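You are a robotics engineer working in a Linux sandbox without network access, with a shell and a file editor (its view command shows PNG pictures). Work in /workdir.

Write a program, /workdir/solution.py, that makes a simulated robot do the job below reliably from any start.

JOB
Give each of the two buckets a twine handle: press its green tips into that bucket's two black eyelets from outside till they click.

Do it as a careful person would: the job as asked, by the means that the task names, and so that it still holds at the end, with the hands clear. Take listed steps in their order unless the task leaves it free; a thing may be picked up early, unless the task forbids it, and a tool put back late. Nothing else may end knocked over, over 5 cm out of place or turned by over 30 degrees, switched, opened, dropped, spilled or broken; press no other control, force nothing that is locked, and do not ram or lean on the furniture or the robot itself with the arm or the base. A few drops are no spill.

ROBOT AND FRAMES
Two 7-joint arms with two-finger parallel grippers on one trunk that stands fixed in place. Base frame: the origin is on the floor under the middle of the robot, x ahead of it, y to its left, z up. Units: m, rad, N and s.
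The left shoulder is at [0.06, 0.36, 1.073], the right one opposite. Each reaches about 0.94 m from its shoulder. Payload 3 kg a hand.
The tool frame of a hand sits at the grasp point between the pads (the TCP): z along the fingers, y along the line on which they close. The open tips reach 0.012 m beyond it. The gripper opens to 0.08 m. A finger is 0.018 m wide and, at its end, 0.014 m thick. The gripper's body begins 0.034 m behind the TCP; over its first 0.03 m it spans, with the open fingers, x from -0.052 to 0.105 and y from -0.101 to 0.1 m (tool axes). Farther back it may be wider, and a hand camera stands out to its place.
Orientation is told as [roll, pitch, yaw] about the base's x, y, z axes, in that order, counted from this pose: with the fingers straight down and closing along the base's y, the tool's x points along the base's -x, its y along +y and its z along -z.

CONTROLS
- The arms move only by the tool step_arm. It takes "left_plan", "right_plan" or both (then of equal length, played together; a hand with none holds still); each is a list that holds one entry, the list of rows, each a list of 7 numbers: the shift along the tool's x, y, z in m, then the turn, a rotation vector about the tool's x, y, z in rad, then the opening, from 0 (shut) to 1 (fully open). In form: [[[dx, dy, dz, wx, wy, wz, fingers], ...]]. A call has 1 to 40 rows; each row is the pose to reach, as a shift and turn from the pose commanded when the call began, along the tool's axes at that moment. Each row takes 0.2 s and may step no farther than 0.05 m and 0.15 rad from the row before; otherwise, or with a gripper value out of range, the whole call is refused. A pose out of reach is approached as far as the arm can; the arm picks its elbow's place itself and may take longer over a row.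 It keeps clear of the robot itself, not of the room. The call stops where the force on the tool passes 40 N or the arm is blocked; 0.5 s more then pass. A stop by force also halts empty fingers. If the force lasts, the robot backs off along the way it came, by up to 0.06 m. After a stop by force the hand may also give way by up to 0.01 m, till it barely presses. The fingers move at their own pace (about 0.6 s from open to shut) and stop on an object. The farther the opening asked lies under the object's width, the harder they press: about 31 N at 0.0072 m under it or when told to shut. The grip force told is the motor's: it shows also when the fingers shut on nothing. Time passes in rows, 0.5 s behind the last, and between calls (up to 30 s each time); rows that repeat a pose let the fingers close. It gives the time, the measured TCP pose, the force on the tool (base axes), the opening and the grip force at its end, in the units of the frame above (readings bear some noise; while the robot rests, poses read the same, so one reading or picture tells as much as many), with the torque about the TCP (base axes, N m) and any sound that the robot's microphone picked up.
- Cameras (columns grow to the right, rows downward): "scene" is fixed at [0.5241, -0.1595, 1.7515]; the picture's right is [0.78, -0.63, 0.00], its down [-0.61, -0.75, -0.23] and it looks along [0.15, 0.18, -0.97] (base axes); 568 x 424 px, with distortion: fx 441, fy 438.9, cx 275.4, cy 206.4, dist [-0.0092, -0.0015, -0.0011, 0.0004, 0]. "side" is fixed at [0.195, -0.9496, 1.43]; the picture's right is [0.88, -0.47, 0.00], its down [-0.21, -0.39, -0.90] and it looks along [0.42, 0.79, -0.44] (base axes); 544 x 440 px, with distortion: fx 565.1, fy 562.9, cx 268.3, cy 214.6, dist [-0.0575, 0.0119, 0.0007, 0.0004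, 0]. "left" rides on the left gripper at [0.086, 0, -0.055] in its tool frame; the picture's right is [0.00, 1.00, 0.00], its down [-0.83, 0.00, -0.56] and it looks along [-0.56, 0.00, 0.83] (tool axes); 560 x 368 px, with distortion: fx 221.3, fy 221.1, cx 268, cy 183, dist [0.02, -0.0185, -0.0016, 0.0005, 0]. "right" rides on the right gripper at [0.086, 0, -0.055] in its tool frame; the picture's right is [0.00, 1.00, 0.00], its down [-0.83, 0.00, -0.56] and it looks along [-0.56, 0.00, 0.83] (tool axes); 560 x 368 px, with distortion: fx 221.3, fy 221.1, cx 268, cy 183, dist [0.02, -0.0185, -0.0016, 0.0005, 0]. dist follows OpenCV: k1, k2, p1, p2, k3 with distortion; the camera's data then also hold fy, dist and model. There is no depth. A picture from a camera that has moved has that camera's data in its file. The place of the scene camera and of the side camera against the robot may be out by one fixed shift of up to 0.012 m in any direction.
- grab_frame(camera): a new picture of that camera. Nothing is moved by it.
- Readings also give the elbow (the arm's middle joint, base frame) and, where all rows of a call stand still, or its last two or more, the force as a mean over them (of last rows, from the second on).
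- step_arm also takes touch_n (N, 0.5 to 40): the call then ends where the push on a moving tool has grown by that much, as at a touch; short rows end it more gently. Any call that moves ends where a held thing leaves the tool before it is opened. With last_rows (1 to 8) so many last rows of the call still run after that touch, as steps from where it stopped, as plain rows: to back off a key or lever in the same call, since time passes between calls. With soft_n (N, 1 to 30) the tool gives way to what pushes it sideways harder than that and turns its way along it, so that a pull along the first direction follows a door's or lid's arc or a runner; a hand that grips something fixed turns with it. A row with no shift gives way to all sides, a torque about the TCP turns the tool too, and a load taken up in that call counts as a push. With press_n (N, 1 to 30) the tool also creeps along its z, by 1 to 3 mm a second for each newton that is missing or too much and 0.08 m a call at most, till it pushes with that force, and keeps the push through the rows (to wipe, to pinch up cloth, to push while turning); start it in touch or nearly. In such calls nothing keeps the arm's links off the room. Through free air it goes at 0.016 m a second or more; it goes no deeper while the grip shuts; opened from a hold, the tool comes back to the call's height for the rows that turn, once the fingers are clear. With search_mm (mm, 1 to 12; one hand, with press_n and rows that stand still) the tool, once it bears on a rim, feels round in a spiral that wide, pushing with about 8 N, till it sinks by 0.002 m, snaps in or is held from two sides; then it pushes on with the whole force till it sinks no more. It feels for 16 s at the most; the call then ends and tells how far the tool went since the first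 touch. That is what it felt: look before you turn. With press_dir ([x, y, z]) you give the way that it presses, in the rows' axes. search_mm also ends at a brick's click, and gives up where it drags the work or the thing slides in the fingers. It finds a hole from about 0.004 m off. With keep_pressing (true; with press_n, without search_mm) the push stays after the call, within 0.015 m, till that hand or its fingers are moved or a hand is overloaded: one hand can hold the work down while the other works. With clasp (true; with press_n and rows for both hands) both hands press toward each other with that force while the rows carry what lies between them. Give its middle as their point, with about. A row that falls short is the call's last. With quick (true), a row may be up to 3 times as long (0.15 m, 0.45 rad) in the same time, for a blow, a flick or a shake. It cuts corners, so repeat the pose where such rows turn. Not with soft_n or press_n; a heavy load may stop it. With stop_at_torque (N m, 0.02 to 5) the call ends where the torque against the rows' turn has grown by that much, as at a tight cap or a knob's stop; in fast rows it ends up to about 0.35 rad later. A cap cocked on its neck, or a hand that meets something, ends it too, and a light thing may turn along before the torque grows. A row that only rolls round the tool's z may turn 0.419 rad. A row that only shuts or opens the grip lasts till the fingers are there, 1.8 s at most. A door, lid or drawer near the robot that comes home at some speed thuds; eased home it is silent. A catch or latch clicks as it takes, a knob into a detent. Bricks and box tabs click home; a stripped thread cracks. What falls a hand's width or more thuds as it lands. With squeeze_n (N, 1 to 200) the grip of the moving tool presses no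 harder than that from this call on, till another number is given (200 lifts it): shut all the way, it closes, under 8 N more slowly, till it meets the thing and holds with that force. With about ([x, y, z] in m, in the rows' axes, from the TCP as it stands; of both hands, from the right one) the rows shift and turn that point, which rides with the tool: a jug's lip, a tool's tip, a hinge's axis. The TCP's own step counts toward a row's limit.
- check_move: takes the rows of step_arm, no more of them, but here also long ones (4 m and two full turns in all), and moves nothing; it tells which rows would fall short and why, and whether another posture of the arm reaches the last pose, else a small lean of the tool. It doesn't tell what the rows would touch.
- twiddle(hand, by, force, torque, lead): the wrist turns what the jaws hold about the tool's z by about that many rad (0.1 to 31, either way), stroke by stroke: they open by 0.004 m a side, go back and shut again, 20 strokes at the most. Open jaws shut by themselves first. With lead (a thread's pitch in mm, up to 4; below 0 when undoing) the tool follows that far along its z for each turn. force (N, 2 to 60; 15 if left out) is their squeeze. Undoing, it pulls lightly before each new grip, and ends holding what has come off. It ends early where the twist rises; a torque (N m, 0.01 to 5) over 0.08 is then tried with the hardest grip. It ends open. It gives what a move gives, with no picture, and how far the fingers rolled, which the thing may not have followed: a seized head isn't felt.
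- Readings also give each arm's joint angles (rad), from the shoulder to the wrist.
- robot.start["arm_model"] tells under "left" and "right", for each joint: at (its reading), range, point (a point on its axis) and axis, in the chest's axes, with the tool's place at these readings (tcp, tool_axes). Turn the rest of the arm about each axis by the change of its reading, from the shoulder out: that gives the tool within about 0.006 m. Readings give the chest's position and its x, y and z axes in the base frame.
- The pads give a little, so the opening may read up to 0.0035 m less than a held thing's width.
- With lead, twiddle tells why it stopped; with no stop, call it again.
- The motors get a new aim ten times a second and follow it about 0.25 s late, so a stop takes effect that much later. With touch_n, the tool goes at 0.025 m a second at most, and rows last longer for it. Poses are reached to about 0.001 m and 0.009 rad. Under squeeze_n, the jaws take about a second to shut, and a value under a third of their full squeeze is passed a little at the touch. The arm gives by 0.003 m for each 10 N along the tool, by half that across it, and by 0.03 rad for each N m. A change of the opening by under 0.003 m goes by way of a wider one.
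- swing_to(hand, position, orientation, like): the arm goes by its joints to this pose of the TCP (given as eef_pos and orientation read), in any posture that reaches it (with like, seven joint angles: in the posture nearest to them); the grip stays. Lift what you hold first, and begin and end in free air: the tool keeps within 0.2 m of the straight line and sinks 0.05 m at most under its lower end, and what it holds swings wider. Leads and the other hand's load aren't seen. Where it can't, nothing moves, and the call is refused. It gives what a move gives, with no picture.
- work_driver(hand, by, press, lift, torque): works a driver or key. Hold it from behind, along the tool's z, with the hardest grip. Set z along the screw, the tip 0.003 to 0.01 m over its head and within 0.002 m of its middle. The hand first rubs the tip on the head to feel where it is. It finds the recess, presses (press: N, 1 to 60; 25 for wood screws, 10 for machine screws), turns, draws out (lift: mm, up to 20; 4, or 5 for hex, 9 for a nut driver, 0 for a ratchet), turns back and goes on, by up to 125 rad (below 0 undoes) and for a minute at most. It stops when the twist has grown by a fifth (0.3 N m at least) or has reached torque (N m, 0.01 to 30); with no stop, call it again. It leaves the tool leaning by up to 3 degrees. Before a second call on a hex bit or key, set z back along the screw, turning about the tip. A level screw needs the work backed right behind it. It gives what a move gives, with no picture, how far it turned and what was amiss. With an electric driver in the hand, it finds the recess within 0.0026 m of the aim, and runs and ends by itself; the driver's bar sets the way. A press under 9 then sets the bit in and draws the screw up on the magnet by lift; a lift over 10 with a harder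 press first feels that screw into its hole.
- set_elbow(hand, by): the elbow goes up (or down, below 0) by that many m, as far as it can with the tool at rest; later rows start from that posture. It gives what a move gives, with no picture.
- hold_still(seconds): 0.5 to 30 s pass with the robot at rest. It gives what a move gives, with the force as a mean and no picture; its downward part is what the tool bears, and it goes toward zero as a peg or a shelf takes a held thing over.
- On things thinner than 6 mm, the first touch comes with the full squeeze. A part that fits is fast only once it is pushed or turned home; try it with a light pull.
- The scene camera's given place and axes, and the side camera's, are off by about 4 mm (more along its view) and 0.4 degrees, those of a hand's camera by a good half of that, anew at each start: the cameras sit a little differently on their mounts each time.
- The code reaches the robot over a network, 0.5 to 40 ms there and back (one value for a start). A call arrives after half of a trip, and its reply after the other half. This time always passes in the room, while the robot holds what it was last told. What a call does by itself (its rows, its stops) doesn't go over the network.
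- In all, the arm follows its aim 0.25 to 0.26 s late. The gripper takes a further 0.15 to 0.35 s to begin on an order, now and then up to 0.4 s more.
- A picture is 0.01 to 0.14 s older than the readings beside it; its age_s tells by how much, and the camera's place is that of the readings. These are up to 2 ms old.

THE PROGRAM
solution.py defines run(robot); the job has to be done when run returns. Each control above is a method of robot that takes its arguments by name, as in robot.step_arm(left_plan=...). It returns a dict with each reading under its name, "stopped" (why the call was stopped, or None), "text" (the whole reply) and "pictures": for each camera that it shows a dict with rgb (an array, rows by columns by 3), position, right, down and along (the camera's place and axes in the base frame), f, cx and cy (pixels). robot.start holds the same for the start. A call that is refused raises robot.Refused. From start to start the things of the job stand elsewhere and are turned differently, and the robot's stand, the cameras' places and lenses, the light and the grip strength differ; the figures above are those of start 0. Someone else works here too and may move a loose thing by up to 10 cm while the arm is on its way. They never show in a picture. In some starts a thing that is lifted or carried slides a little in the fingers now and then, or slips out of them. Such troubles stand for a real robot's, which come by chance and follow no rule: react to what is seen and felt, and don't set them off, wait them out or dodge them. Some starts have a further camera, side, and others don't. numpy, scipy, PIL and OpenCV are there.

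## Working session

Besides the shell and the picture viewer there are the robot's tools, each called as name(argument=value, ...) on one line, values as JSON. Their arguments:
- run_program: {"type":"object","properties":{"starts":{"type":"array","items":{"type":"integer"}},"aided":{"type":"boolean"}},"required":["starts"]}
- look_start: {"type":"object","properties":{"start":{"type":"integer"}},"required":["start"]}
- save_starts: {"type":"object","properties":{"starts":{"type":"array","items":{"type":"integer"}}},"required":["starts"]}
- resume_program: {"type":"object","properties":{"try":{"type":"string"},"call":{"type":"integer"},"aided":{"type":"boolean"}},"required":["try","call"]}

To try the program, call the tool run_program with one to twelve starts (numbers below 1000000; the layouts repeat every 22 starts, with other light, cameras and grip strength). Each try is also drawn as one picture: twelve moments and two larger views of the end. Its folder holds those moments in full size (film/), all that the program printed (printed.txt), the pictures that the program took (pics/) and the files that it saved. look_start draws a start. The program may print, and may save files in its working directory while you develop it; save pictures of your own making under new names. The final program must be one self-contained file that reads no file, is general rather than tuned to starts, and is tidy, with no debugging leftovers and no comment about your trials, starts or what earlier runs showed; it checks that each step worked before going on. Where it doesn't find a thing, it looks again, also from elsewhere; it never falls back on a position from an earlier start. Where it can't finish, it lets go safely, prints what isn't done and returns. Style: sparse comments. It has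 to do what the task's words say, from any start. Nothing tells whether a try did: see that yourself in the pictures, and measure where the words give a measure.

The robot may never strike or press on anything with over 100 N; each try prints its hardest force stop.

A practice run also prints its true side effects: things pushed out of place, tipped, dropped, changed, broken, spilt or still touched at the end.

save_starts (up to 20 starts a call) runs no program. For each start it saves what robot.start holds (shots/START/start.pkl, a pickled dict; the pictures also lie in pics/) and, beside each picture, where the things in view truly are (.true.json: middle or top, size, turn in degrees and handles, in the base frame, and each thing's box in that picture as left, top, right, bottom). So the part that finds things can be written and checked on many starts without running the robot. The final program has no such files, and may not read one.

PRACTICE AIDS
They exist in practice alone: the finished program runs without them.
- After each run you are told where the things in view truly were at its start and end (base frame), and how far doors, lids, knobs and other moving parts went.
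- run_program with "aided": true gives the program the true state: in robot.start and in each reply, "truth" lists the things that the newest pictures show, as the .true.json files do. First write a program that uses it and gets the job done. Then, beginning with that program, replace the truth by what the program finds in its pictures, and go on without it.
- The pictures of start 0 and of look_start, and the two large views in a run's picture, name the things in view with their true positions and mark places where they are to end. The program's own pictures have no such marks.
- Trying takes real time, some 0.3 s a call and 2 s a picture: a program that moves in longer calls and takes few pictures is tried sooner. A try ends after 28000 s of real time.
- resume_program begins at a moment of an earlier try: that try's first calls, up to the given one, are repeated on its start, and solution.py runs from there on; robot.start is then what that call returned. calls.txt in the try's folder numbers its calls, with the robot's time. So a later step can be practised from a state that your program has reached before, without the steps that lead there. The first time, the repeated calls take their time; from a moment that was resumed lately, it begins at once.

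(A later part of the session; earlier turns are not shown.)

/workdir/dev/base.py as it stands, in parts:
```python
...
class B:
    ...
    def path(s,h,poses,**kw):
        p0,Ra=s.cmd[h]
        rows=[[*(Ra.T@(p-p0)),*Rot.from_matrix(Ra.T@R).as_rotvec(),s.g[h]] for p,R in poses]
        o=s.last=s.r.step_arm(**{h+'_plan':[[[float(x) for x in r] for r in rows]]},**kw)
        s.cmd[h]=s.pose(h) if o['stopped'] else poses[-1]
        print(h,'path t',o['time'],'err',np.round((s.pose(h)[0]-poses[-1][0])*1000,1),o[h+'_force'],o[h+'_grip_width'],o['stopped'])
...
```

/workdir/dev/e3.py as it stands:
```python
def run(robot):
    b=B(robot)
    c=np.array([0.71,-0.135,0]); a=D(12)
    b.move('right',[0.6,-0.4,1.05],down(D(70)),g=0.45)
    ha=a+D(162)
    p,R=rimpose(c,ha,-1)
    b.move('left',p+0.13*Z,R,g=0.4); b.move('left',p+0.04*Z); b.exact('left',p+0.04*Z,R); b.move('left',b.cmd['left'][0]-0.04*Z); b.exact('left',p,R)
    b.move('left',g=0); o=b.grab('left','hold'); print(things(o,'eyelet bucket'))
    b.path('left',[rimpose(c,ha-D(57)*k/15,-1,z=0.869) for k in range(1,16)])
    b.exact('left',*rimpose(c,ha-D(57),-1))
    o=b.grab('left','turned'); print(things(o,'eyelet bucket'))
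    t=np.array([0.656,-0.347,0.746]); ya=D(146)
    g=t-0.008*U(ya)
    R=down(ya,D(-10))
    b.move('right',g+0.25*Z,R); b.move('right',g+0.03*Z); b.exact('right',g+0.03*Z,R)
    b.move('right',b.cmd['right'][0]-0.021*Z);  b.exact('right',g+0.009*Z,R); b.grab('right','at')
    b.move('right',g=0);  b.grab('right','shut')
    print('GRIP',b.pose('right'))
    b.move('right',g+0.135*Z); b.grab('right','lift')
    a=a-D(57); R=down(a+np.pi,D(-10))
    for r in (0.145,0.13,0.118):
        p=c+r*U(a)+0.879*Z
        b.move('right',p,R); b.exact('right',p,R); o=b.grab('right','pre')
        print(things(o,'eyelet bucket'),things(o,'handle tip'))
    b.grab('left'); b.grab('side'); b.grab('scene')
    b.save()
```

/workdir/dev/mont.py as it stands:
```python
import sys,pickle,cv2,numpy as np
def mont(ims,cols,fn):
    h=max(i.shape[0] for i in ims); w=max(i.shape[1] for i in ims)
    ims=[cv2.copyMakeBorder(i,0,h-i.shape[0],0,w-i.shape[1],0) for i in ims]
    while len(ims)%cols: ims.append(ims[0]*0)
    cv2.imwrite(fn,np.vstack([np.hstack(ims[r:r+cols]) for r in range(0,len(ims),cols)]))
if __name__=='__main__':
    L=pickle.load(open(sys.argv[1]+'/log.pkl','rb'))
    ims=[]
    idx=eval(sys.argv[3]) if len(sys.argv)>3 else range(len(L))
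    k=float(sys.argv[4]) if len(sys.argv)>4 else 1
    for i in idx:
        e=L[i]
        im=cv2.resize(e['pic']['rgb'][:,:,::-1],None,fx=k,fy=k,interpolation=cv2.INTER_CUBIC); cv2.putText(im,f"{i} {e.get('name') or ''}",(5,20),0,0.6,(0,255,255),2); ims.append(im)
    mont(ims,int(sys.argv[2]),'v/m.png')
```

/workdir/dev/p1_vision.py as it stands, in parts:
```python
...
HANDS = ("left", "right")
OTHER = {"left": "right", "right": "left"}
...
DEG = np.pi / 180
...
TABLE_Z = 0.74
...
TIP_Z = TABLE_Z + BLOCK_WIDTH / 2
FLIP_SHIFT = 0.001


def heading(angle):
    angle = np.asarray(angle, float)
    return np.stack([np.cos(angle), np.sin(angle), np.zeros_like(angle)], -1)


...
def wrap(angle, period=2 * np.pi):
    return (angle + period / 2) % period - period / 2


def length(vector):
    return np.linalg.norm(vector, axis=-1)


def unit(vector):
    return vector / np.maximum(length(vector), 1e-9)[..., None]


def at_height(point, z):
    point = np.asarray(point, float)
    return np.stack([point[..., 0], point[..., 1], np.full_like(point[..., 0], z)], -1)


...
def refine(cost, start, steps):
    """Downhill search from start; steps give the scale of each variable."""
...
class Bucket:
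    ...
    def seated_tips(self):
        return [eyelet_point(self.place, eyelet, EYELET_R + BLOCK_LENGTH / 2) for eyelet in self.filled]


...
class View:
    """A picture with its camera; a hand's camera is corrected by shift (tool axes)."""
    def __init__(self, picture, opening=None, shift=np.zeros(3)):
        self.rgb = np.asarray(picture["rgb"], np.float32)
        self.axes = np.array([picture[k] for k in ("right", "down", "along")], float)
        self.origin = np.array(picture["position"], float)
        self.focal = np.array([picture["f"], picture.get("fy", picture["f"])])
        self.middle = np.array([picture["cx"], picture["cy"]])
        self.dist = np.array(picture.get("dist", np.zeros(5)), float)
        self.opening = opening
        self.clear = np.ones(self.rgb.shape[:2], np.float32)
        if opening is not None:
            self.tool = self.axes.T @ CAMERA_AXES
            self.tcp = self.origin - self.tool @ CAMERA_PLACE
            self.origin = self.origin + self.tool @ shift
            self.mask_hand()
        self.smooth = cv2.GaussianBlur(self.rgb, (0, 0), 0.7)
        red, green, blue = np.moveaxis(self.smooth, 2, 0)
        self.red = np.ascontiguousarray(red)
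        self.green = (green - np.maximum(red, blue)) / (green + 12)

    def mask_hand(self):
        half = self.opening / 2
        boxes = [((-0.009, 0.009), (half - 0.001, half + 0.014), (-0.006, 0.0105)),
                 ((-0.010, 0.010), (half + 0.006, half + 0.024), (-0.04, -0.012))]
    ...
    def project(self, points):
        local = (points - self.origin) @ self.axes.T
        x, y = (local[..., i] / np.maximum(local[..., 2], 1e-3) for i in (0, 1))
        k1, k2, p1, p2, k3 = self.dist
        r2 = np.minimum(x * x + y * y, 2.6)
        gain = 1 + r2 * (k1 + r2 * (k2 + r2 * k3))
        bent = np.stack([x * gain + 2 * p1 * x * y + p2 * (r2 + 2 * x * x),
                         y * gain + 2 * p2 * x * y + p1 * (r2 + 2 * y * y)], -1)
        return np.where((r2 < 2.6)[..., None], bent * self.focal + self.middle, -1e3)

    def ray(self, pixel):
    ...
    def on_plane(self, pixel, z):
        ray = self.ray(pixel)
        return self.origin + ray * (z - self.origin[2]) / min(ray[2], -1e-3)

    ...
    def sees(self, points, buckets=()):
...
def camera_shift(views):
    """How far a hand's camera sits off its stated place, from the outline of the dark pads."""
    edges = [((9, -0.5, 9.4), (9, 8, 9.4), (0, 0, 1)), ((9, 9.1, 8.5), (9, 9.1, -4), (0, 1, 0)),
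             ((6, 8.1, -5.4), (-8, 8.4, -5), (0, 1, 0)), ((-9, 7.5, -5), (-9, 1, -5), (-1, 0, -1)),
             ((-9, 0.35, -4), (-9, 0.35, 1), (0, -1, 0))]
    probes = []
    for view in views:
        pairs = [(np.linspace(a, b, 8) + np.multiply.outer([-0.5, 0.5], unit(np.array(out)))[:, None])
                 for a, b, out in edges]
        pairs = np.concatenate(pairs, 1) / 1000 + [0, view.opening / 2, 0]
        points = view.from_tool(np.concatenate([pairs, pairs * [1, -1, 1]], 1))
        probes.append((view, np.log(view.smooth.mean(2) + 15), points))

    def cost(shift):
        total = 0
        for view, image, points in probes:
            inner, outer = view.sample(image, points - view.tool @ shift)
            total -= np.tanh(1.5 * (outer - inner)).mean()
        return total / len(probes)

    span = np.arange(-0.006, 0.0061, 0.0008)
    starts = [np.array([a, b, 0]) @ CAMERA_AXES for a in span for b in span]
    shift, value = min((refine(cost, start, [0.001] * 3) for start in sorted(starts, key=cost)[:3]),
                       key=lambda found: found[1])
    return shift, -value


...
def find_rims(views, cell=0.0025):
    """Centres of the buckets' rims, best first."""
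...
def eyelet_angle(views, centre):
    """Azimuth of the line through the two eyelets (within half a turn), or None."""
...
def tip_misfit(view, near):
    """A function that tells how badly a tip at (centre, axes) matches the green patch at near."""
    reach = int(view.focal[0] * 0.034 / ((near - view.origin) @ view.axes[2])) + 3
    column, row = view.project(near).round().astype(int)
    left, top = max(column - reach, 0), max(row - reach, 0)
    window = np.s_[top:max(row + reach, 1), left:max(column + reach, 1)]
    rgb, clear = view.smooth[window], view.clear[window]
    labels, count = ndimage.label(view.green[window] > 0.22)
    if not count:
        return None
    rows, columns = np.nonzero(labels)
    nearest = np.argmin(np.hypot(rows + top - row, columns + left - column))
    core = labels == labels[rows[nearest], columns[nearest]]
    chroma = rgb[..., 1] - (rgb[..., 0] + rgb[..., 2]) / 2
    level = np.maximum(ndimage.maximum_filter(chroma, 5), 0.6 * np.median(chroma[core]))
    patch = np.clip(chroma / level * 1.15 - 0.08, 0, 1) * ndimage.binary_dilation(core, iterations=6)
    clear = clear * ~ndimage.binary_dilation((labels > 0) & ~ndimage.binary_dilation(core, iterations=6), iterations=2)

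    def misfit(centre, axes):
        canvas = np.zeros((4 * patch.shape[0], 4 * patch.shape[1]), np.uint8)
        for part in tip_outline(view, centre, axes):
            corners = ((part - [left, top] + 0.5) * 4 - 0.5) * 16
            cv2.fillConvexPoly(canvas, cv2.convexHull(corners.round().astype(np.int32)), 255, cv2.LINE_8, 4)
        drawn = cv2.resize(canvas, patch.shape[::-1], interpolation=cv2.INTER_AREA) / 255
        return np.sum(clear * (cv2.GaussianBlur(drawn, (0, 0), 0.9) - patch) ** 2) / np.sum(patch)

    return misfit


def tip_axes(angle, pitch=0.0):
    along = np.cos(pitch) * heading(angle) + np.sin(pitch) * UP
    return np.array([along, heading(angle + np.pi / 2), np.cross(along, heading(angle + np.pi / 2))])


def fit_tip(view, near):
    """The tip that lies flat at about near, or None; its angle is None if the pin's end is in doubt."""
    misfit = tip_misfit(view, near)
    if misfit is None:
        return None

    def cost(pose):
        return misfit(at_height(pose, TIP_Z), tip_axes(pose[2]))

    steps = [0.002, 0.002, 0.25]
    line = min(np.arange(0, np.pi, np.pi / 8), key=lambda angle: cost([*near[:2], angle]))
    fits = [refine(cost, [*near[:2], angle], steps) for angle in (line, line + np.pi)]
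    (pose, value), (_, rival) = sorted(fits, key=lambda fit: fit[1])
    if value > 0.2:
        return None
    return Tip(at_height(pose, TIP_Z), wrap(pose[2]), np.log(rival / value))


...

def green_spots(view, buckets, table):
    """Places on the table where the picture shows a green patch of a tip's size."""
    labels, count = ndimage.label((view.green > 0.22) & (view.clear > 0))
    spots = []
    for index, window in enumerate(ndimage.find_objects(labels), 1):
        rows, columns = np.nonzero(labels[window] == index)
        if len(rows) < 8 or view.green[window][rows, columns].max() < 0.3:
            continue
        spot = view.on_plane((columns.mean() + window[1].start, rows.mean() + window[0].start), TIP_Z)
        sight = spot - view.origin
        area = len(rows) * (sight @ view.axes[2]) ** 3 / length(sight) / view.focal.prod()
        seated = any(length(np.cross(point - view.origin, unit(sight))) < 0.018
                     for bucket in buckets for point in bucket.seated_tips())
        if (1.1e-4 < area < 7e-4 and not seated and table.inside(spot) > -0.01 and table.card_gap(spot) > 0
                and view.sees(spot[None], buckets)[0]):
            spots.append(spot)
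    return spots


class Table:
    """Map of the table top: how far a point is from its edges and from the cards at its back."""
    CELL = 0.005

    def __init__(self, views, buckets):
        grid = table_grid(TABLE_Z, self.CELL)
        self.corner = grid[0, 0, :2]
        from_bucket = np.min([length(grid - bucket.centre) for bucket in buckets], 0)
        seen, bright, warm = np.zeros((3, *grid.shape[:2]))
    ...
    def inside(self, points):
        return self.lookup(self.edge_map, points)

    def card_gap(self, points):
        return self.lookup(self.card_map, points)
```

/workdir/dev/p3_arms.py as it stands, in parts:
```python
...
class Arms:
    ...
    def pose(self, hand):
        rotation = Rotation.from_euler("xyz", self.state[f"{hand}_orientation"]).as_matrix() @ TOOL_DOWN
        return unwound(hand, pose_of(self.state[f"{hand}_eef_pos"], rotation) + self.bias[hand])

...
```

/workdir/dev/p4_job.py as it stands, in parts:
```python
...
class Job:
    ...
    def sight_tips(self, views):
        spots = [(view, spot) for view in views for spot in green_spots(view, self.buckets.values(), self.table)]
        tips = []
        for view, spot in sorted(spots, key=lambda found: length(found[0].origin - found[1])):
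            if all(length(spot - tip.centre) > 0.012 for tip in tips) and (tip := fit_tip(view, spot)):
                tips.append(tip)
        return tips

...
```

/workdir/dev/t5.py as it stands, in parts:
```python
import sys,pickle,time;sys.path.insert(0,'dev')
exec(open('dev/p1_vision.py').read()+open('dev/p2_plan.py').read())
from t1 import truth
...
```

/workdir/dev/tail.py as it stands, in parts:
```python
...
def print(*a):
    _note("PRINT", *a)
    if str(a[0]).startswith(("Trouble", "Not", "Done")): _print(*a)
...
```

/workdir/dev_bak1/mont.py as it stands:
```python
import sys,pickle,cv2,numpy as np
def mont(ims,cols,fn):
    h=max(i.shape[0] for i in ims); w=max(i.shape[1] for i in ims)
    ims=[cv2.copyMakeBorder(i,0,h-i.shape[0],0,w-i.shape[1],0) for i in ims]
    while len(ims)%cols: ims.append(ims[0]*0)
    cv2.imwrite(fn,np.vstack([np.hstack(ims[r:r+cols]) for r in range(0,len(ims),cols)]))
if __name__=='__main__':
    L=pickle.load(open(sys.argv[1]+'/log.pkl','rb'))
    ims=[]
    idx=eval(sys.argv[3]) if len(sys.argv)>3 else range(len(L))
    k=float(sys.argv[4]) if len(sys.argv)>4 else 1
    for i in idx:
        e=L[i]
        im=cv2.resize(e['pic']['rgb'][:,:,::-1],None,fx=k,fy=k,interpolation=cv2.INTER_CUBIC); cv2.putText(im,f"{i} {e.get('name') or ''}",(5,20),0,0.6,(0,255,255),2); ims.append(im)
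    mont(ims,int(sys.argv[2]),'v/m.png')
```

View /workdir/v/m.png

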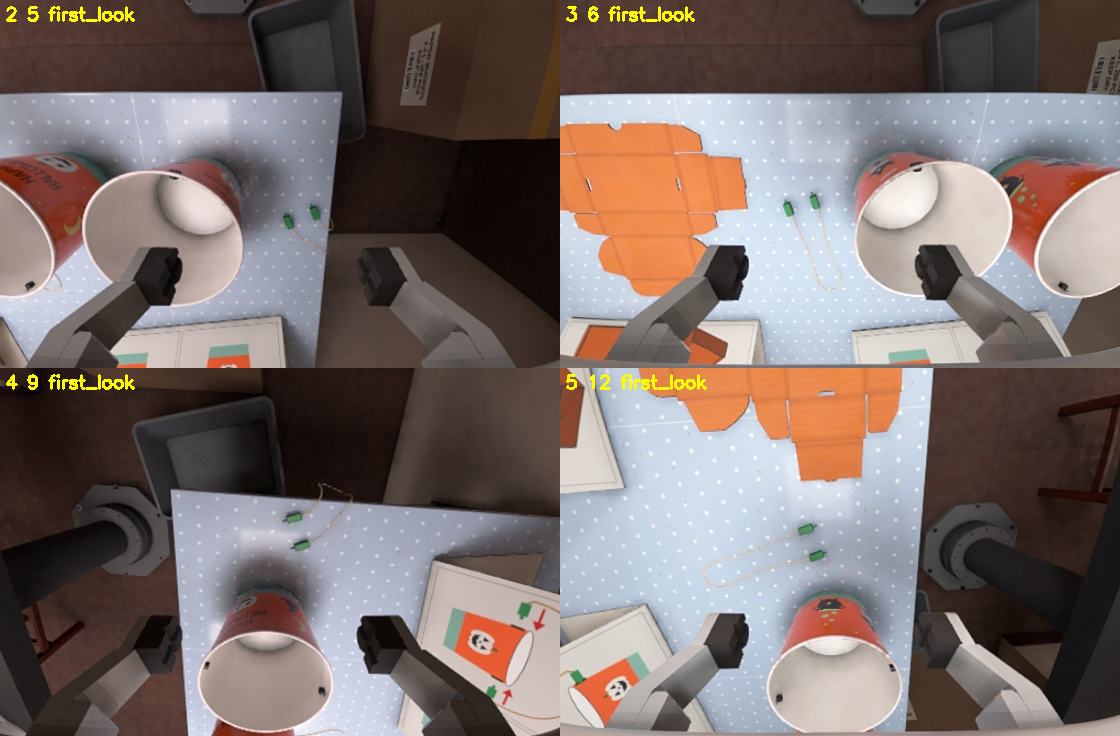

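```bash
cd /workdir && cat dev/t6.py; cat > dev/dbg.py <<'E'
import sys,pickle;sys.path.insert(0,'dev')
exec(''.join(open(f'dev/{n}.py').read() for n in('p1_vision','p2_plan','p3_arms','p4_job')))
np.set_printoptions(suppress=True,precision=4,linewidth=200)
def load(r): return pickle.load(open(f'runs/{r}/log.pkl','rb'))
def view_of(e,shift=None): return View(e['pic'],e['read'][e['cam']+'_grip_width'],e['shift'] if shift is None else shift)
def tr(e,name): return [t for t in e['truth'] if name in t['name']]
E
python3 - <<'E'
exec(open('dev/dbg.py').read())
L=load('013_start8'); vs=[view_of(e) for e in L[2:6]]
print([e['shift'] for e in L[2:4]])
rims=sorted(find_rims(vs)[:2],key=lambda c:-c[1]); print(rims,[eyelet_angle(vs,c) for c in rims])
bs=[Bucket(c,0) for c in rims]; tb=Table(vs,bs)
for v in vs:
    for s in green_spots(v,bs,tb): print(s,fit_tip(v,s))
    print()
for t in tr(L[2],'tip')+tr(L[3],'tip'): print(t['centre'],tb.inside(np.array(t['centre'])),tb.card_gap(np.array(t['centre'])))
print('--- 11')
L=load('013_start11'); e=L[8]; v=view_of(e); print(e['shift'],[L[i]['shift'] for i in(2,3)],tr(e,'handle tip'),e['tips'])
print('--- 13')
L=load('013_start13'); print([L[i]['shift'] for i in(2,3)])
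for i in (2,3,6,51): print(find_rims([view_of(L[i])]),[t['centre'] for t in tr(L[i],'bucket')])
E
```

```text
import sys,pickle;sys.path.insert(0,'dev')
from whole import *
def view_of(e):
    return View(e['pic'],e['read'][e['cam']+'_grip_width'],e['shift'])
if __name__=='__main__':
    L=pickle.load(open(sys.argv[1]+'/log.pkl','rb'))
    for i in eval(sys.argv[2]):
        print(i,end=' ');held_tip(view_of(L[i]))
[array([-0.0033, -0.0004,  0.0032]), array([ 0.    , -0.0016, -0.0008])]
[array([0.7096, 0.0726, 0.74  ]), array([ 0.7025, -0.1366,  0.74  ])] [np.float64(-0.266367732212494), np.float64(0.28030739461448384)]

[ 0.7194 -0.2758  0.746 ] Tip(centre=array([ 0.7199, -0.276 ,  0.746 ]), angle=np.float64(-2.869401095523167), evidence=np.float64(0.3269253232158408))
[ 0.7326 -0.3221  0.746 ] Tip(centre=array([ 0.7334, -0.3223,  0.746 ]), angle=np.float64(-2.904351654094426), evidence=np.float64(0.21446523902750386))


[ 0.7351 -0.3203  0.746 ] Tip(centre=array([ 0.7356, -0.3201,  0.746 ]), angle=np.float64(-2.8346306632070597), evidence=np.float64(0.6336152176125927))
[ 0.7219 -0.2739  0.746 ] Tip(centre=array([ 0.7225, -0.2736,  0.746 ]), angle=np.float64(-2.787878294936892), evidence=np.float64(0.32074541307043086))

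[0.804, 0.297, 0.701] 0.01 0.19906029237394382
[0.754, 0.224, 0.746] 0.08 0.2304886114323222
[0.736, 0.269, 0.746] 0.035 0.2570992026436488
[0.83, -0.267, 0.742] 0.29 0.2229910312097776
[0.716, -0.275, 0.746] 0.17500000000000002 0.3244225639501667
[0.729, -0.321, 0.746] 0.19 0.29410882339705485
[0.804, 0.297, 0.701] 0.01 0.19906029237394382
[0.754, 0.224, 0.746] 0.08 0.2304886114323222
[0.736, 0.269, 0.746] 0.035 0.2570992026436488
[0.83, -0.267, 0.742] 0.29 0.2229910312097776
[0.716, -0.275, 0.746] 0.17500000000000002 0.3244225639501667
[0.729, -0.321, 0.746] 0.19 0.29410882339705485
--- 11
[ 0.0014  0.002  -0.0001] [array([ 0.0014,  0.002 , -0.0001]), array([-0.0022,  0.0024,  0.0002])] [{'name': 'handle tip', 'centre': [0.654, 0.17, 0.746], 'size': [0.012, 0.012, 0.031], 'yaw': 13.0, 'tilt': 90, 'foot_top_z': [0.74, 0.752]}, {'name': 'handle tip', 'centre': [0.643, 0.217, 0.746], 'size': [0.012, 0.012, 0.031], 'yaw': 13.0, 'tilt': 90, 'foot_top_z': [0.74, 0.752]}, {'name': 'handle tip', 'centre': [0.576, -0.333, 0.746], 'size': [0.012, 0.012, 0.031], 'yaw': 0.0, 'tilt': 90, 'foot_top_z': [0.74, 0.752]}, {'name': 'handle tip', 'centre': [0.576, -0.381, 0.746], 'size': [0.012, 0.012, 0.031], 'yaw': 0.0, 'tilt': 90, 'foot_top_z': [0.74, 0.752]}] {'left': [(array([0.6566, 0.1706, 0.746 ]), np.float64(-2.88007154218111), np.float64(0.8955920638603914)), (array([0.6453, 0.2173, 0.746 ]), np.float64(-2.891934845288282), np.float64(0.9815230653754523))], 'right': [(array([ 0.5781, -0.3342,  0.746 ]), np.float64(3.102874756630756), np.float64(0.9859420432046784)), (array([ 0.5782, -0.3824,  0.746 ]), np.float64(3.1396742463467096), np.float64(0.6982146677651541))]}
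--- 13
[array([0., 0., 0.]), array([ 0.0005,  0.0019, -0.0008])]
[array([0.6975, 0.1242, 0.74  ]), array([ 0.7254, -0.104 ,  0.74  ])] [[0.696, 0.125, 0.812], [0.724, -0.096, 0.812]]
[array([ 0.7226, -0.0964,  0.74  ]), array([0.6951, 0.1242, 0.74  ])] [[0.696, 0.125, 0.812], [0.724, -0.096, 0.812]]
[array([0.7004, 0.1365, 0.74  ]), array([ 0.7249, -0.1028,  0.74  ])] [[0.696, 0.125, 0.812], [0.724, -0.096, 0.812]]
[array([0.6935, 0.1704, 0.74  ])] [[0.725, -0.097, 0.812], [0.703, 0.16, 0.812]]
```

```bash
cd /workdir && python3 - <<'E'
exec(open('dev/dbg.py').read())
from mont import mont
L=load('013_start8'); v=view_of(L[2]); 
for t in tr(L[2],'handle tip')[:2]:
    p=v.project(np.array(t['centre'])).round().astype(int); print(p, v.smooth[p[1],p[0]], v.green[p[1]-4:p[1]+5,p[0]-4:p[0]+5].max())
v=view_of(L[3]); 
for t in tr(L[3],'handle tip')[-2:]:
    p=v.project(np.array(t['centre'])).round().astype(int); print(p, v.smooth[p[1],p[0]], v.green[p[1]-4:p[1]+5,p[0]-4:p[0]+5].max())
ims=[L[2]['pic']['rgb'][:,:,::-1]]
L=load('013_start11'); e=L[8]; v=view_of(e); ims.append(e['pic']['rgb'][:,:,::-1])
p=v.project(np.array([0.643, 0.217, 0.746])).round().astype(int); print(p, v.smooth[p[1],p[0]], v.green[p[1]-4:p[1]+5,p[0]-4:p[0]+5].max())
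print(fit_tip(v,np.array([0.6453, 0.2173, 0.746 ])))
L=load('013_start13'); d=pickle.load(open('shots/13/start.pkl','rb'))
print(camera_shift([View(d['pictures']['left'],0.08),view_of(L[0],np.zeros(3))]), camera_shift([view_of(L[0],np.zeros(3))]),camera_shift([View(d['pictures']['left'],0.08)]))
ims+= [L[0]['pic']['rgb'][:,:,::-1],d['pictures']['left']['rgb'][:,:,::-1],L[6]['pic']['rgb'][:,:,::-1],L[51]['pic']['rgb'][:,:,::-1]]
mont([np.ascontiguousarray(i) for i in ims],2,'v/m.png')
E
```

```text
[287 222] [ 49.8185 103.8115  62.2174] 0.3818784
[314 212] [ 45.5367 103.1468  58.7628] 0.39268497
[255 200] [ 82.7149 150.4681  98.3719] 0.33457422
[229 207] [ 75.6035 143.9676  95.3003] 0.34230858
[263 221] [66.224  83.0362 58.8618] 0.2031151
None
(array([ 0.0028, -0.0065,  0.0036]), np.float64(0.2696782648563385)) (array([ 0.0029, -0.0065,  0.0036]), np.float64(0.2519727051258087)) (array([ 0.0028, -0.0065,  0.0035]), np.float64(0.28902044892311096))
```

View /workdir/v/m.png

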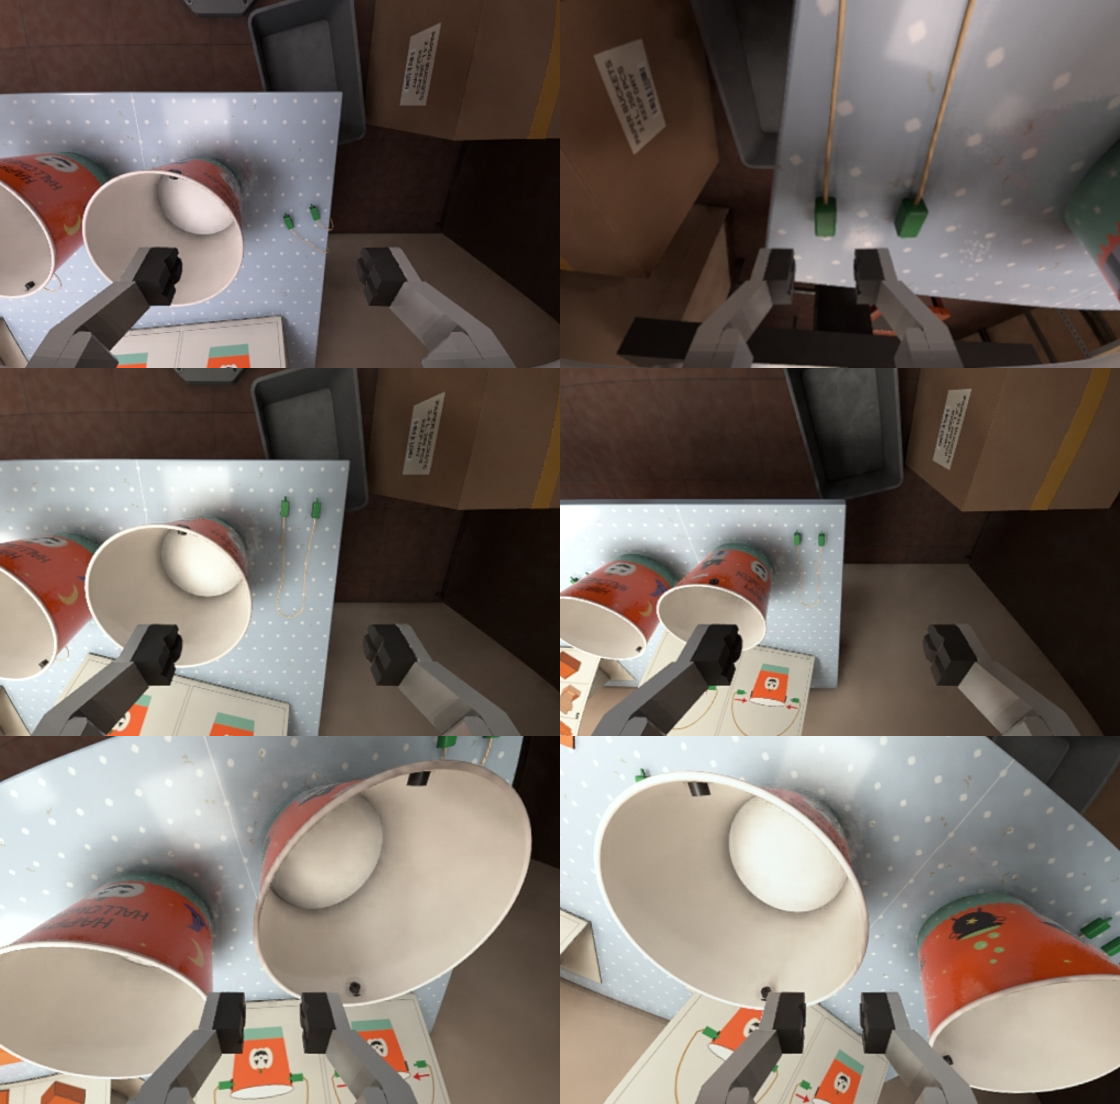

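```bash
cd /workdir && python3 - <<'E'
exec(open('dev/dbg.py').read())
L=load('013_start8'); vs=[view_of(e) for e in L[2:6]]
rims=sorted(find_rims(vs)[:2],key=lambda c:-c[1]);bs=[Bucket(c,0) for c in rims]; table=Table(vs,bs)
for view in vs[:3]:
    labels, count = ndimage.label((view.green > 0.22) & (view.clear > 0))
    for index, window in enumerate(ndimage.find_objects(labels), 1):
        rows, columns = np.nonzero(labels[window] == index)
        if len(rows)<8: continue
        spot = view.on_plane((columns.mean() + window[1].start, rows.mean() + window[0].start), TIP_Z)
        sight = spot - view.origin
        area = len(rows) * (sight @ view.axes[2]) ** 3 / length(sight) / view.focal.prod()
        print(spot,len(rows),view.green[window][rows, columns].max(),area,table.inside(spot),table.card_gap(spot),view.sees(spot[None],bs))
    print()
E
```

```text
[ 0.7194 -0.2758  0.746 ] 66 0.33523202 0.00019592478172074948 0.18 0.31988279103446626 [ True]
[ 0.7326 -0.3221  0.746 ] 64 0.34230858 0.0001910509346117008 0.195 0.28935272592460576 [ True]

[0.7459 0.2745 0.746 ] 18 0.24863912 4.354093373289139e-05 0.03 0.24864633518312712 [ True]
[1.1844 0.129  0.746 ] 122 0.38673142 0.0002638215263191971 0.16 0.0 [ True]
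[ 1.2092 -0.0793  0.746 ] 78 0.38136283 0.00023018423976343448 0.37 0.0 [ True]
```

```bash
cd /workdir && python3 - <<'E'
def sub(path, a, b):
    s=open(path).read(); assert s.count(a)==1,(path,a,s.count(a)); open(path,'w').write(s.replace(a,b))
P1='dev/p1_vision.py'
sub(P1,'''        x, y = (local[..., i] / np.maximum(local[..., 2], 1e-3) for i in (0, 1))
''','''        depth = np.maximum(local[..., 2], length(local[..., :2]) / 3 + 1e-9)
        x, y = local[..., 0] / depth, local[..., 1] / depth
''')
sub(P1,'''        return np.where((r2 < 2.6)[..., None], bent * self.focal + self.middle, -1e3)
''','''        return bent * self.focal + self.middle
''')
E
cat > dev/t9.py <<'E'
# fit_tip on every logged picture with a true loose tip in view
exec(open('dev/dbg.py').read())
import glob,time
from mont import mont
bad=[];n=0;errs=[];wrong=0;unsure=0;vals=[]
for r in sorted(x for p in sys.argv[1:] for x in glob.glob(f'runs/{p}*')):
    L=load(r[5:]); seen=set()
    for i,e in enumerate(L):
        if not e['truth'] or i<2: continue
        key=(e['cam'],tuple(np.round(e['pic']['position'],2)),len([t for t in tr(e,'handle tip') if t['centre'][2]<.75]))
        if key in seen: continue
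        seen.add(key)
        v=view_of(e); bs=[Bucket(np.array(t['centre']),0) for t in tr(e,'eyelet bucket')]
        if not e['shift'].any(): continue
        spots=None
        for t in tr(e,'handle tip'):
            c=np.array(t['centre'])
            if c[2]>0.748 or length(c-v.origin)>0.42: continue
            pts=c+0.02*heading(np.arange(8)*np.pi/4)
            if not v.sees(pts,bs).all(): continue
            class T: inside=staticmethod(lambda p:1); card_gap=staticmethod(lambda p:1)
            if spots is None: spots=green_spots(v,bs,T)
            near=min(spots,key=lambda s:length(s-c),default=None)
            found=near is not None and length(near-c)<0.012
            f=fit_tip(v,near if found else c+[.002,.001,0]); n+=1
            why=None
            if f is None: why='nofit'
            else:
                da=wrap(f.angle-(t['yaw']+180)*DEG); errs.append([*(f.centre-c)[:2]*1000,wrap(da,np.pi)/DEG,length(c-v.origin),f.evidence])
                if abs(da)>2.6: why=f'flip{f.evidence:.2f}'
                elif not f.sure: unsure+=1
                if length(f.centre-c)>0.006: why='off'
            if not found: why=(why or '')+' nospot'
            if why:
                p=v.project(c).round().astype(int); k=int(221*0.03/length(c-v.origin))+8
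                im=cv2.getRectSubPix(e['pic']['rgb'][:,:,::-1].copy(),(2*k,2*k),tuple(map(float,p))); im=cv2.resize(im,(150,150),interpolation=cv2.INTER_CUBIC)
                cv2.putText(im,f"{r[5:].replace('start','')}:{i}",(2,12),0,.4,(0,255,255));cv2.putText(im,why,(2,145),0,.4,(0,255,255)); bad.append(im)
errs=np.array(errs); print(n,'tips; bad',len(bad),'unsure',unsure)
for lo,hi in((0,.15),(.15,.28),(.28,.5)):
    m=(errs[:,3]>lo)&(errs[:,3]<hi); print(m.sum(),np.percentile(np.abs(errs[m,:3]),[50,90,99],axis=0).round(1).tolist(),np.percentile(errs[m,4],[1,10,50]).round(2))
if bad: mont(bad[:48],8,'v/m.png')
E
time python3 dev/t9.py 008 012 013
```

```text
550 tips; bad 79 unsure 27
86 [[3.9, 1.0, 4.8], [5.2, 2.6, 82.0], [5.7, 3.7, 87.6]] [0.11 0.15 0.34]
140 [[3.2, 0.8, 1.0], [4.3, 2.1, 79.9], [4.9, 3.8, 86.7]] [0.11 0.36 0.62]
306 [[3.2, 1.3, 1.7], [4.7, 2.6, 12.5], [6.2, 3.6, 60.2]] [0.05 0.15 0.37]
real	0m20.717s
user	0m19.991s
sys	0m0.422s
```

View /workdir/v/m.png

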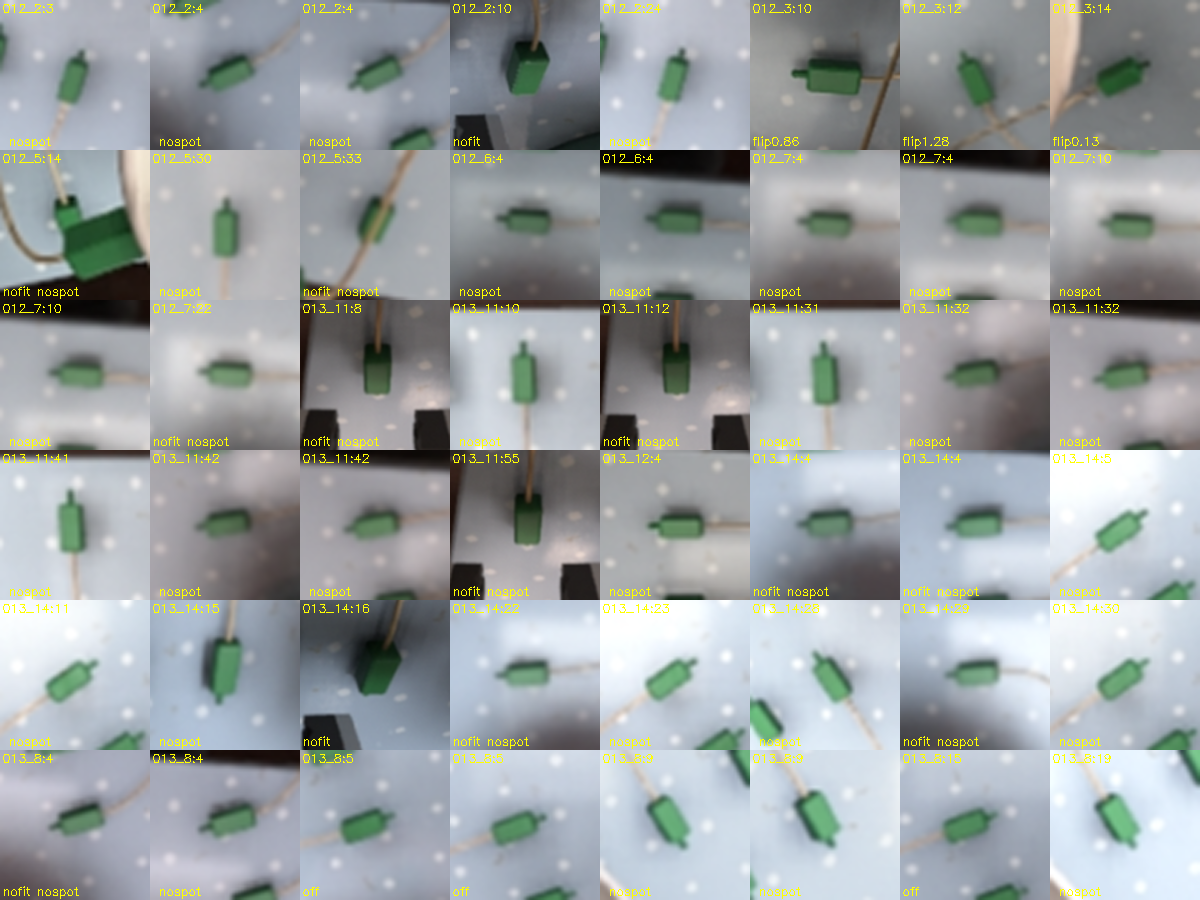

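```bash
cd /workdir && python3 - <<'E'
def sub(path, a, b):
    s=open(path).read(); assert s.count(a)==1,(path,a,s.count(a)); open(path,'w').write(s.replace(a,b))
P1='dev/p1_vision.py'
sub(P1,"FLIP_SHIFT = 0.001\n","FLIP_SHIFT = 0.001\nPALE_GREEN, FULL_GREEN = 0.1, 0.25\n")
sub(P1,"labels, count = ndimage.label(view.green[window] > 0.22)","labels, count = ndimage.label(ndimage.binary_opening(view.green[window] > PALE_GREEN))")
sub(P1,'''    patch = np.clip(chroma / level * 1.15 - 0.08, 0, 1) * ndimage.binary_dilation(core, iterations=6)
    clear = clear * ~ndimage.binary_dilation((labels > 0) & ~ndimage.binary_dilation(core, iterations=6), iterations=2)
''','''    around = ndimage.binary_dilation(core, iterations=5)
    inside = ndimage.binary_erosion(core, iterations=2) & (view.green[window] > 0.15)
    patch = np.maximum(np.clip(chroma / level * 1.15 - 0.08, 0, 1) * around, inside)
    clear = clear * ~ndimage.binary_dilation((labels > 0) & ~around, iterations=2)
''')
sub(P1,"labels, count = ndimage.label((view.green > 0.22) & (view.clear > 0))","labels, _ = ndimage.label((view.green > PALE_GREEN) & (view.clear > 0))")
sub(P1,"view.green[window][rows, columns].max() < 0.3:","view.green[window][rows, columns].max() < 1.5 * PALE_GREEN:")
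sub(P1,"1.1e-4 < area < 7e-4","1.1e-4 < area < 8e-4")
sub('dev/t9.py',"errs.append([*(f.centre-c)[:2]*1000,","c=c-0.004*heading(f.angle); errs.append([*(f.centre-c)[:2]*1000,")
sub('dev/t9.py',"if abs(da)>2.6: why","if abs(da)>2.6 and '012_start3' not in r: why")
sub('dev/t9.py',"length(f.centre-c)>0.006","length(f.centre-c)>0.004")
E
time python3 dev/t9.py 008 012 013
```

```text
550 tips; bad 4 unsure 15
91 [[0.5, 0.5, 3.5], [1.2, 1.3, 81.2], [1.8, 1.8, 87.3]] [0.16 0.2  0.37]
141 [[0.8, 0.6, 0.9], [1.7, 1.4, 79.8], [2.2, 2.2, 87.3]] [0.15 0.4  0.7 ]
315 [[0.9, 0.8, 1.7], [1.9, 2.0, 14.2], [2.9, 2.5, 61.2]] [0.08 0.18 0.42]
real	0m19.334s
user	0m19.238s
sys	0m0.183s
```

View /workdir/v/m.png

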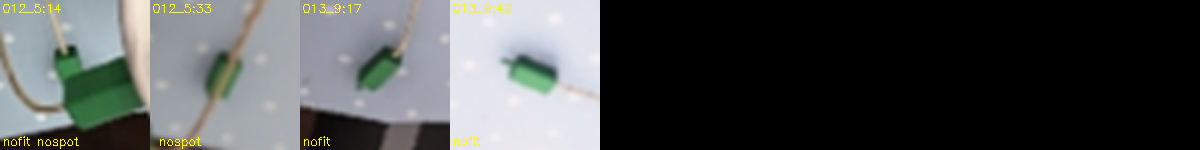

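```bash
cd /workdir && cat > dev/t10.py <<'E'
# false tips, rims and eyelets on every logged picture
exec(open('dev/dbg.py').read())
import glob,time
from mont import mont
bad=[];n=0;R=[]
for r in sorted(x for p in sys.argv[1:] for x in glob.glob(f'runs/{p}*')):
    L=load(r[5:]); seen=set()
    vs=[view_of(e) for e in L[2:4]]; table=Table(vs,[Bucket(c,0) for c in find_rims(vs)[:2]])
    for i,e in enumerate(L):
        if not e['truth'] or i<2 or not e['shift'].any(): continue
        key=(e['cam'],tuple(np.round(e['pic']['position'],2)),len([t for t in tr(e,'handle tip') if t['centre'][2]<.75]))
        if key in seen: continue
        seen.add(key)
        v=view_of(e); bs=[Bucket(at_height(p,TABLE_Z),p[2],f) for p,f in e['buckets'].values()] or [Bucket(np.array(t['centre']),0) for t in tr(e,'eyelet bucket')]
        T=[np.array(t['centre']) for t in tr(e,'handle tip') if t['centre'][2]<0.75]
        for s in green_spots(v,bs,table):
            if all(length(s-c)>0.012 for c in T):
                f=fit_tip(v,s); n+=1
                if f is None: continue
                p=v.project(s).round().astype(int); k=int(221*0.03/length(s-v.origin))+8
                im=cv2.getRectSubPix(e['pic']['rgb'][:,:,::-1].copy(),(2*k,2*k),tuple(map(float,p))); im=cv2.resize(im,(150,150),interpolation=cv2.INTER_CUBIC)
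                cv2.putText(im,f"{r[5:].replace('start','')}:{i}",(2,12),0,.4,(0,255,255));cv2.putText(im,e['name'][-18:],(2,145),0,.4,(0,255,255)); bad.append(im)
print('false spots',n,'false tips',len(bad))
if bad: mont(bad[:48],8,'v/m.png')
E
python3 dev/t10.py 008 012 013; python3 - <<'E'
exec(open('dev/dbg.py').read())
L=load('013_start9')
for i in (17,42):
    v=view_of(L[i])
    for t in tr(L[i],'handle tip'):
        c=np.array(t['centre'])
        if c[2]>.75 or not v.sees(c[None])[0]: continue
        m=tip_misfit(v,c)
        print(i,c,t['yaw'],v.project(c),m and min(refine(lambda p:m(at_height(p,TIP_Z),tip_axes(p[2])),[*c[:2],a],[.002,.002,.25])[1] for a in np.arange(8)*np.pi/4))
E
```

```text
false spots 19 false tips 8
17 [0.589 0.089 0.746] -21.0 [200.6721 223.9262] 0.20728211945178648
17 [ 0.645 -0.348  0.746] -7.0 [423.3315 251.6239] None
17 [ 0.639 -0.396  0.746] -7.0 [436.6679 257.4165] None
42 [ 0.645 -0.348  0.746] -7.0 [218.4893 200.7325] 0.21447896625645144
```

View /workdir/v/m.png

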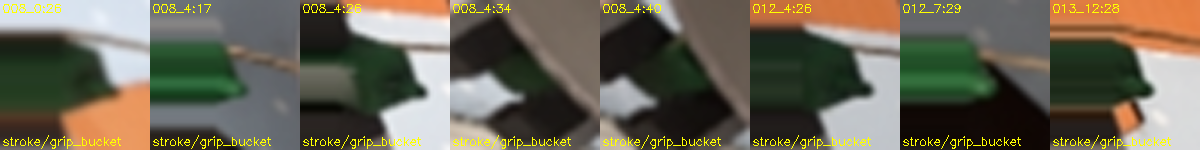

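```bash
cd /workdir && python3 - <<'E'
def sub(path, a, b):
    s=open(path).read(); assert s.count(a)==1,(path,a,s.count(a)); open(path,'w').write(s.replace(a,b))
P1,P2,P3,P4=[f'dev/{n}.py' for n in('p1_vision','p2_plan','p3_arms','p4_job')]
sub(P1,"PALE_GREEN, FULL_GREEN = 0.1, 0.25\n","PALE_GREEN, SURE_GREEN = 0.1, 0.15\n")
sub(P1,'''        self.green = (green - np.maximum(red, blue)) / (green + 12)
''','''        self.green = (green - np.maximum(red, blue)) / (green + 12)
        self.twine = ndimage.binary_dilation((red > green) & (green > 1.25 * blue))
        patches = ndimage.binary_opening(self.green > PALE_GREEN)
        self.patches = patches | (ndimage.binary_closing(patches, np.ones((7, 7))) & self.twine)
''')
sub(P1,"ndimage.label(ndimage.binary_opening(view.green[window] > PALE_GREEN))","ndimage.label(view.patches[window])")
sub(P1,"(view.green[window] > 0.15)","(view.green[window] > SURE_GREEN)")
sub(P1,"    clear = clear * ~ndimage.binary_dilation((labels > 0) & ~around, iterations=2)\n","""    covered = view.twine[window] & core & (view.green[window] < SURE_GREEN)
    clear = clear * ~(ndimage.binary_dilation((labels > 0) & ~around, iterations=2) | covered)
""")
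sub(P1,"    if value > 0.2:\n","    if value > 0.25:\n")
s=open(P1).read()
a=s.index('def green_spots'); b=s.index('class Table:')
s=s[:a]+'''def green_spots(view, buckets, table, aloft):
    """Places on the table where the picture shows a green patch of a tip's size, other than the tips aloft."""
    labels, _ = ndimage.label(view.patches)
    spots = []
    for index, window in enumerate(ndimage.find_objects(labels), 1):
        rows, columns = np.nonzero(labels[window] == index)
        if len(rows) < 8 or view.green[window][rows, columns].max() < SURE_GREEN:
            continue
        spot = view.on_plane((columns.mean() + window[1].start, rows.mean() + window[0].start), TIP_Z)
        sight = spot - view.origin
        area = len(rows) * (sight @ view.axes[2]) ** 3 / length(sight) / view.focal.prod()
        if (1.1e-4 < area < 8e-4 and table.inside(spot) > -0.01 and table.card_gap(spot) > 0
                and view.sees(spot + 0.006 * heading(np.arange(4) * np.pi / 2), buckets).all()
                and all(length(np.cross(point - view.origin, unit(sight))) > 0.02 for point in aloft)):
            spots.append(spot)
    return spots


'''+s[b:]
open(P1,'w').write(s)
sub(P1,"np.arange(-0.006, 0.0061, 0.0008)","np.arange(-0.0104, 0.0105, 0.0008)")
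sub(P4,'''        spots = [(view, spot) for view in views for spot in green_spots(view, self.buckets.values(), self.table)]
''','''        buckets = self.buckets.values()
        aloft = [point for bucket in buckets for point in bucket.seated_tips()]
        aloft += [self.arms.pose(hand)[:3] for hand in HANDS if isinstance(self.held[hand], Tip)]
        spots = [(view, spot) for view in views for spot in green_spots(view, buckets, self.table, aloft)]
''')
sub('dev/t9.py','green_spots(v,bs,T)','green_spots(v,bs,T,[])')
sub('dev/t10.py','green_spots(v,bs,table)',"green_spots(v,bs,table,[p for b in bs for p in b.seated_tips()]+[np.array(e['read'][OTHER[e['cam']]+'_eef_pos'])])")
E
python3 dev/t10.py 008 012 013; python3 dev/t9.py 008 012 013
```

```text
false spots 2 false tips 0
550 tips; bad 1 unsure 16
91 [[0.4, 0.5, 3.6], [1.2, 1.2, 81.9], [1.9, 1.9, 87.6]] [0.17 0.22 0.46]
141 [[0.7, 0.5, 1.0], [1.6, 1.4, 79.9], [2.1, 2.2, 86.7]] [0.17 0.41 0.71]
317 [[0.9, 0.8, 1.7], [1.8, 2.0, 14.1], [2.9, 2.6, 61.2]] [0.06 0.17 0.41]
```

save_starts(starts=[100,101,102,103,104,105,106,107,108,109,110,111,112,113,114,115,116,117,118,119])

```text
shots/100: start.pkl, pics/000_scene.true.json, pics/000_right.true.json, pics/000_left.true.json, pics/000_side.true.json
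shots/101: start.pkl, pics/000_scene.true.json, pics/000_right.true.json, pics/000_left.true.json, pics/000_side.true.json
shots/102: start.pkl, pics/000_scene.true.json, pics/000_right.true.json, pics/000_left.true.json, pics/000_side.true.json
shots/103: start.pkl, pics/000_scene.true.json, pics/000_right.true.json, pics/000_left.true.json, pics/000_side.true.json
shots/104: start.pkl, pics/000_scene.true.json, pics/000_right.true.json, pics/000_left.true.json, pics/000_side.true.json
shots/105: start.pkl, pics/000_scene.true.json, pics/000_right.true.json, pics/000_left.true.json, pics/000_side.true.json
shots/106: start.pkl, pics/000_scene.true.json, pics/000_right.true.json, pics/000_left.true.json, pics/000_side.true.json
shots/107: start.pkl, pics/000_scene.true.json, pics/000_right.true.json, pics/000_left.true.json, pics/000_side.true.json
shots/108: start.pkl, pics/000_scene.true.json, pics/000_right.true.json, pics/000_left.true.json, pics/000_side.true.json
shots/109: start.pkl, pics/000_scene.true.json, pics/000_right.true.json, pics/000_left.true.json, pics/000_side.true.json
shots/110: start.pkl, pics/000_scene.true.json, pics/000_right.true.json, pics/000_left.true.json, pics/000_side.true.json
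shots/111: start.pkl, pics/000_scene.true.json, pics/000_right.true.json, pics/000_left.true.json, pics/000_side.true.json
shots/112: start.pkl, pics/000_scene.true.json, pics/000_right.true.json, pics/000_left.true.json, pics/000_side.true.json
shots/113: start.pkl, pics/000_scene.true.json, pics/000_right.true.json, pics/000_left.true.json, pics/000_side.true.json
shots/114: start.pkl, pics/000_scene.true.json, pics/000_right.true.json, pics/000_left.true.json, pics/000_side.true.json
shots/115: start.pkl, pics/000_scene.true.json, pics/000_right.true.json, pics/000_left.true.json, pics/000_side.true.json
shots/116: start.pkl, pics/000_scene.true.json, pics/000_right.true.json, pics/000_left.true.json, pics/000_side.true.json
shots/117: start.pkl, pics/000_scene.true.json, pics/000_right.true.json, pics/000_left.true.json, pics/000_side.true.json
shots/118: start.pkl, pics/000_scene.true.json, pics/000_right.true.json, pics/000_left.true.json, pics/000_side.true.json
shots/119: start.pkl, pics/000_scene.true.json, pics/000_right.true.json, pics/000_left.true.json, pics/000_side.true.json
```

save_starts(starts=[120,121,122,123,124,125,126,127,128,129,130,131,132,133,134,135,136,137,138,139])

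```text
shots/120: start.pkl, pics/000_scene.true.json, pics/000_right.true.json, pics/000_left.true.json, pics/000_side.true.json
shots/121: start.pkl, pics/000_scene.true.json, pics/000_right.true.json, pics/000_left.true.json, pics/000_side.true.json
shots/122: start.pkl, pics/000_scene.true.json, pics/000_right.true.json, pics/000_left.true.json, pics/000_side.true.json
shots/123: start.pkl, pics/000_scene.true.json, pics/000_right.true.json, pics/000_left.true.json, pics/000_side.true.json
shots/124: start.pkl, pics/000_scene.true.json, pics/000_right.true.json, pics/000_left.true.json, pics/000_side.true.json
shots/125: start.pkl, pics/000_scene.true.json, pics/000_right.true.json, pics/000_left.true.json, pics/000_side.true.json
shots/126: start.pkl, pics/000_scene.true.json, pics/000_right.true.json, pics/000_left.true.json, pics/000_side.true.json
shots/127: start.pkl, pics/000_scene.true.json, pics/000_right.true.json, pics/000_left.true.json, pics/000_side.true.json
shots/128: start.pkl, pics/000_scene.true.json, pics/000_right.true.json, pics/000_left.true.json, pics/000_side.true.json
shots/129: start.pkl, pics/000_scene.true.json, pics/000_right.true.json, pics/000_left.true.json, pics/000_side.true.json
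shots/130: start.pkl, pics/000_scene.true.json, pics/000_right.true.json, pics/000_left.true.json, pics/000_side.true.json
shots/131: start.pkl, pics/000_scene.true.json, pics/000_right.true.json, pics/000_left.true.json, pics/000_side.true.json
shots/132: start.pkl, pics/000_scene.true.json, pics/000_right.true.json, pics/000_left.true.json, pics/000_side.true.json
shots/133: start.pkl, pics/000_scene.true.json, pics/000_right.true.json, pics/000_left.true.json, pics/000_side.true.json
shots/134: start.pkl, pics/000_scene.true.json, pics/000_right.true.json, pics/000_left.true.json, pics/000_side.true.json
shots/135: start.pkl, pics/000_scene.true.json, pics/000_right.true.json, pics/000_left.true.json, pics/000_side.true.json
shots/136: start.pkl, pics/000_scene.true.json, pics/000_right.true.json, pics/000_left.true.json, pics/000_side.true.json
shots/137: start.pkl, pics/000_scene.true.json, pics/000_right.true.json, pics/000_left.true.json, pics/000_side.true.json
shots/138: start.pkl, pics/000_scene.true.json, pics/000_right.true.json, pics/000_left.true.json, pics/000_side.true.json
shots/139: start.pkl, pics/000_scene.true.json, pics/000_right.true.json, pics/000_left.true.json, pics/000_side.true.json
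```

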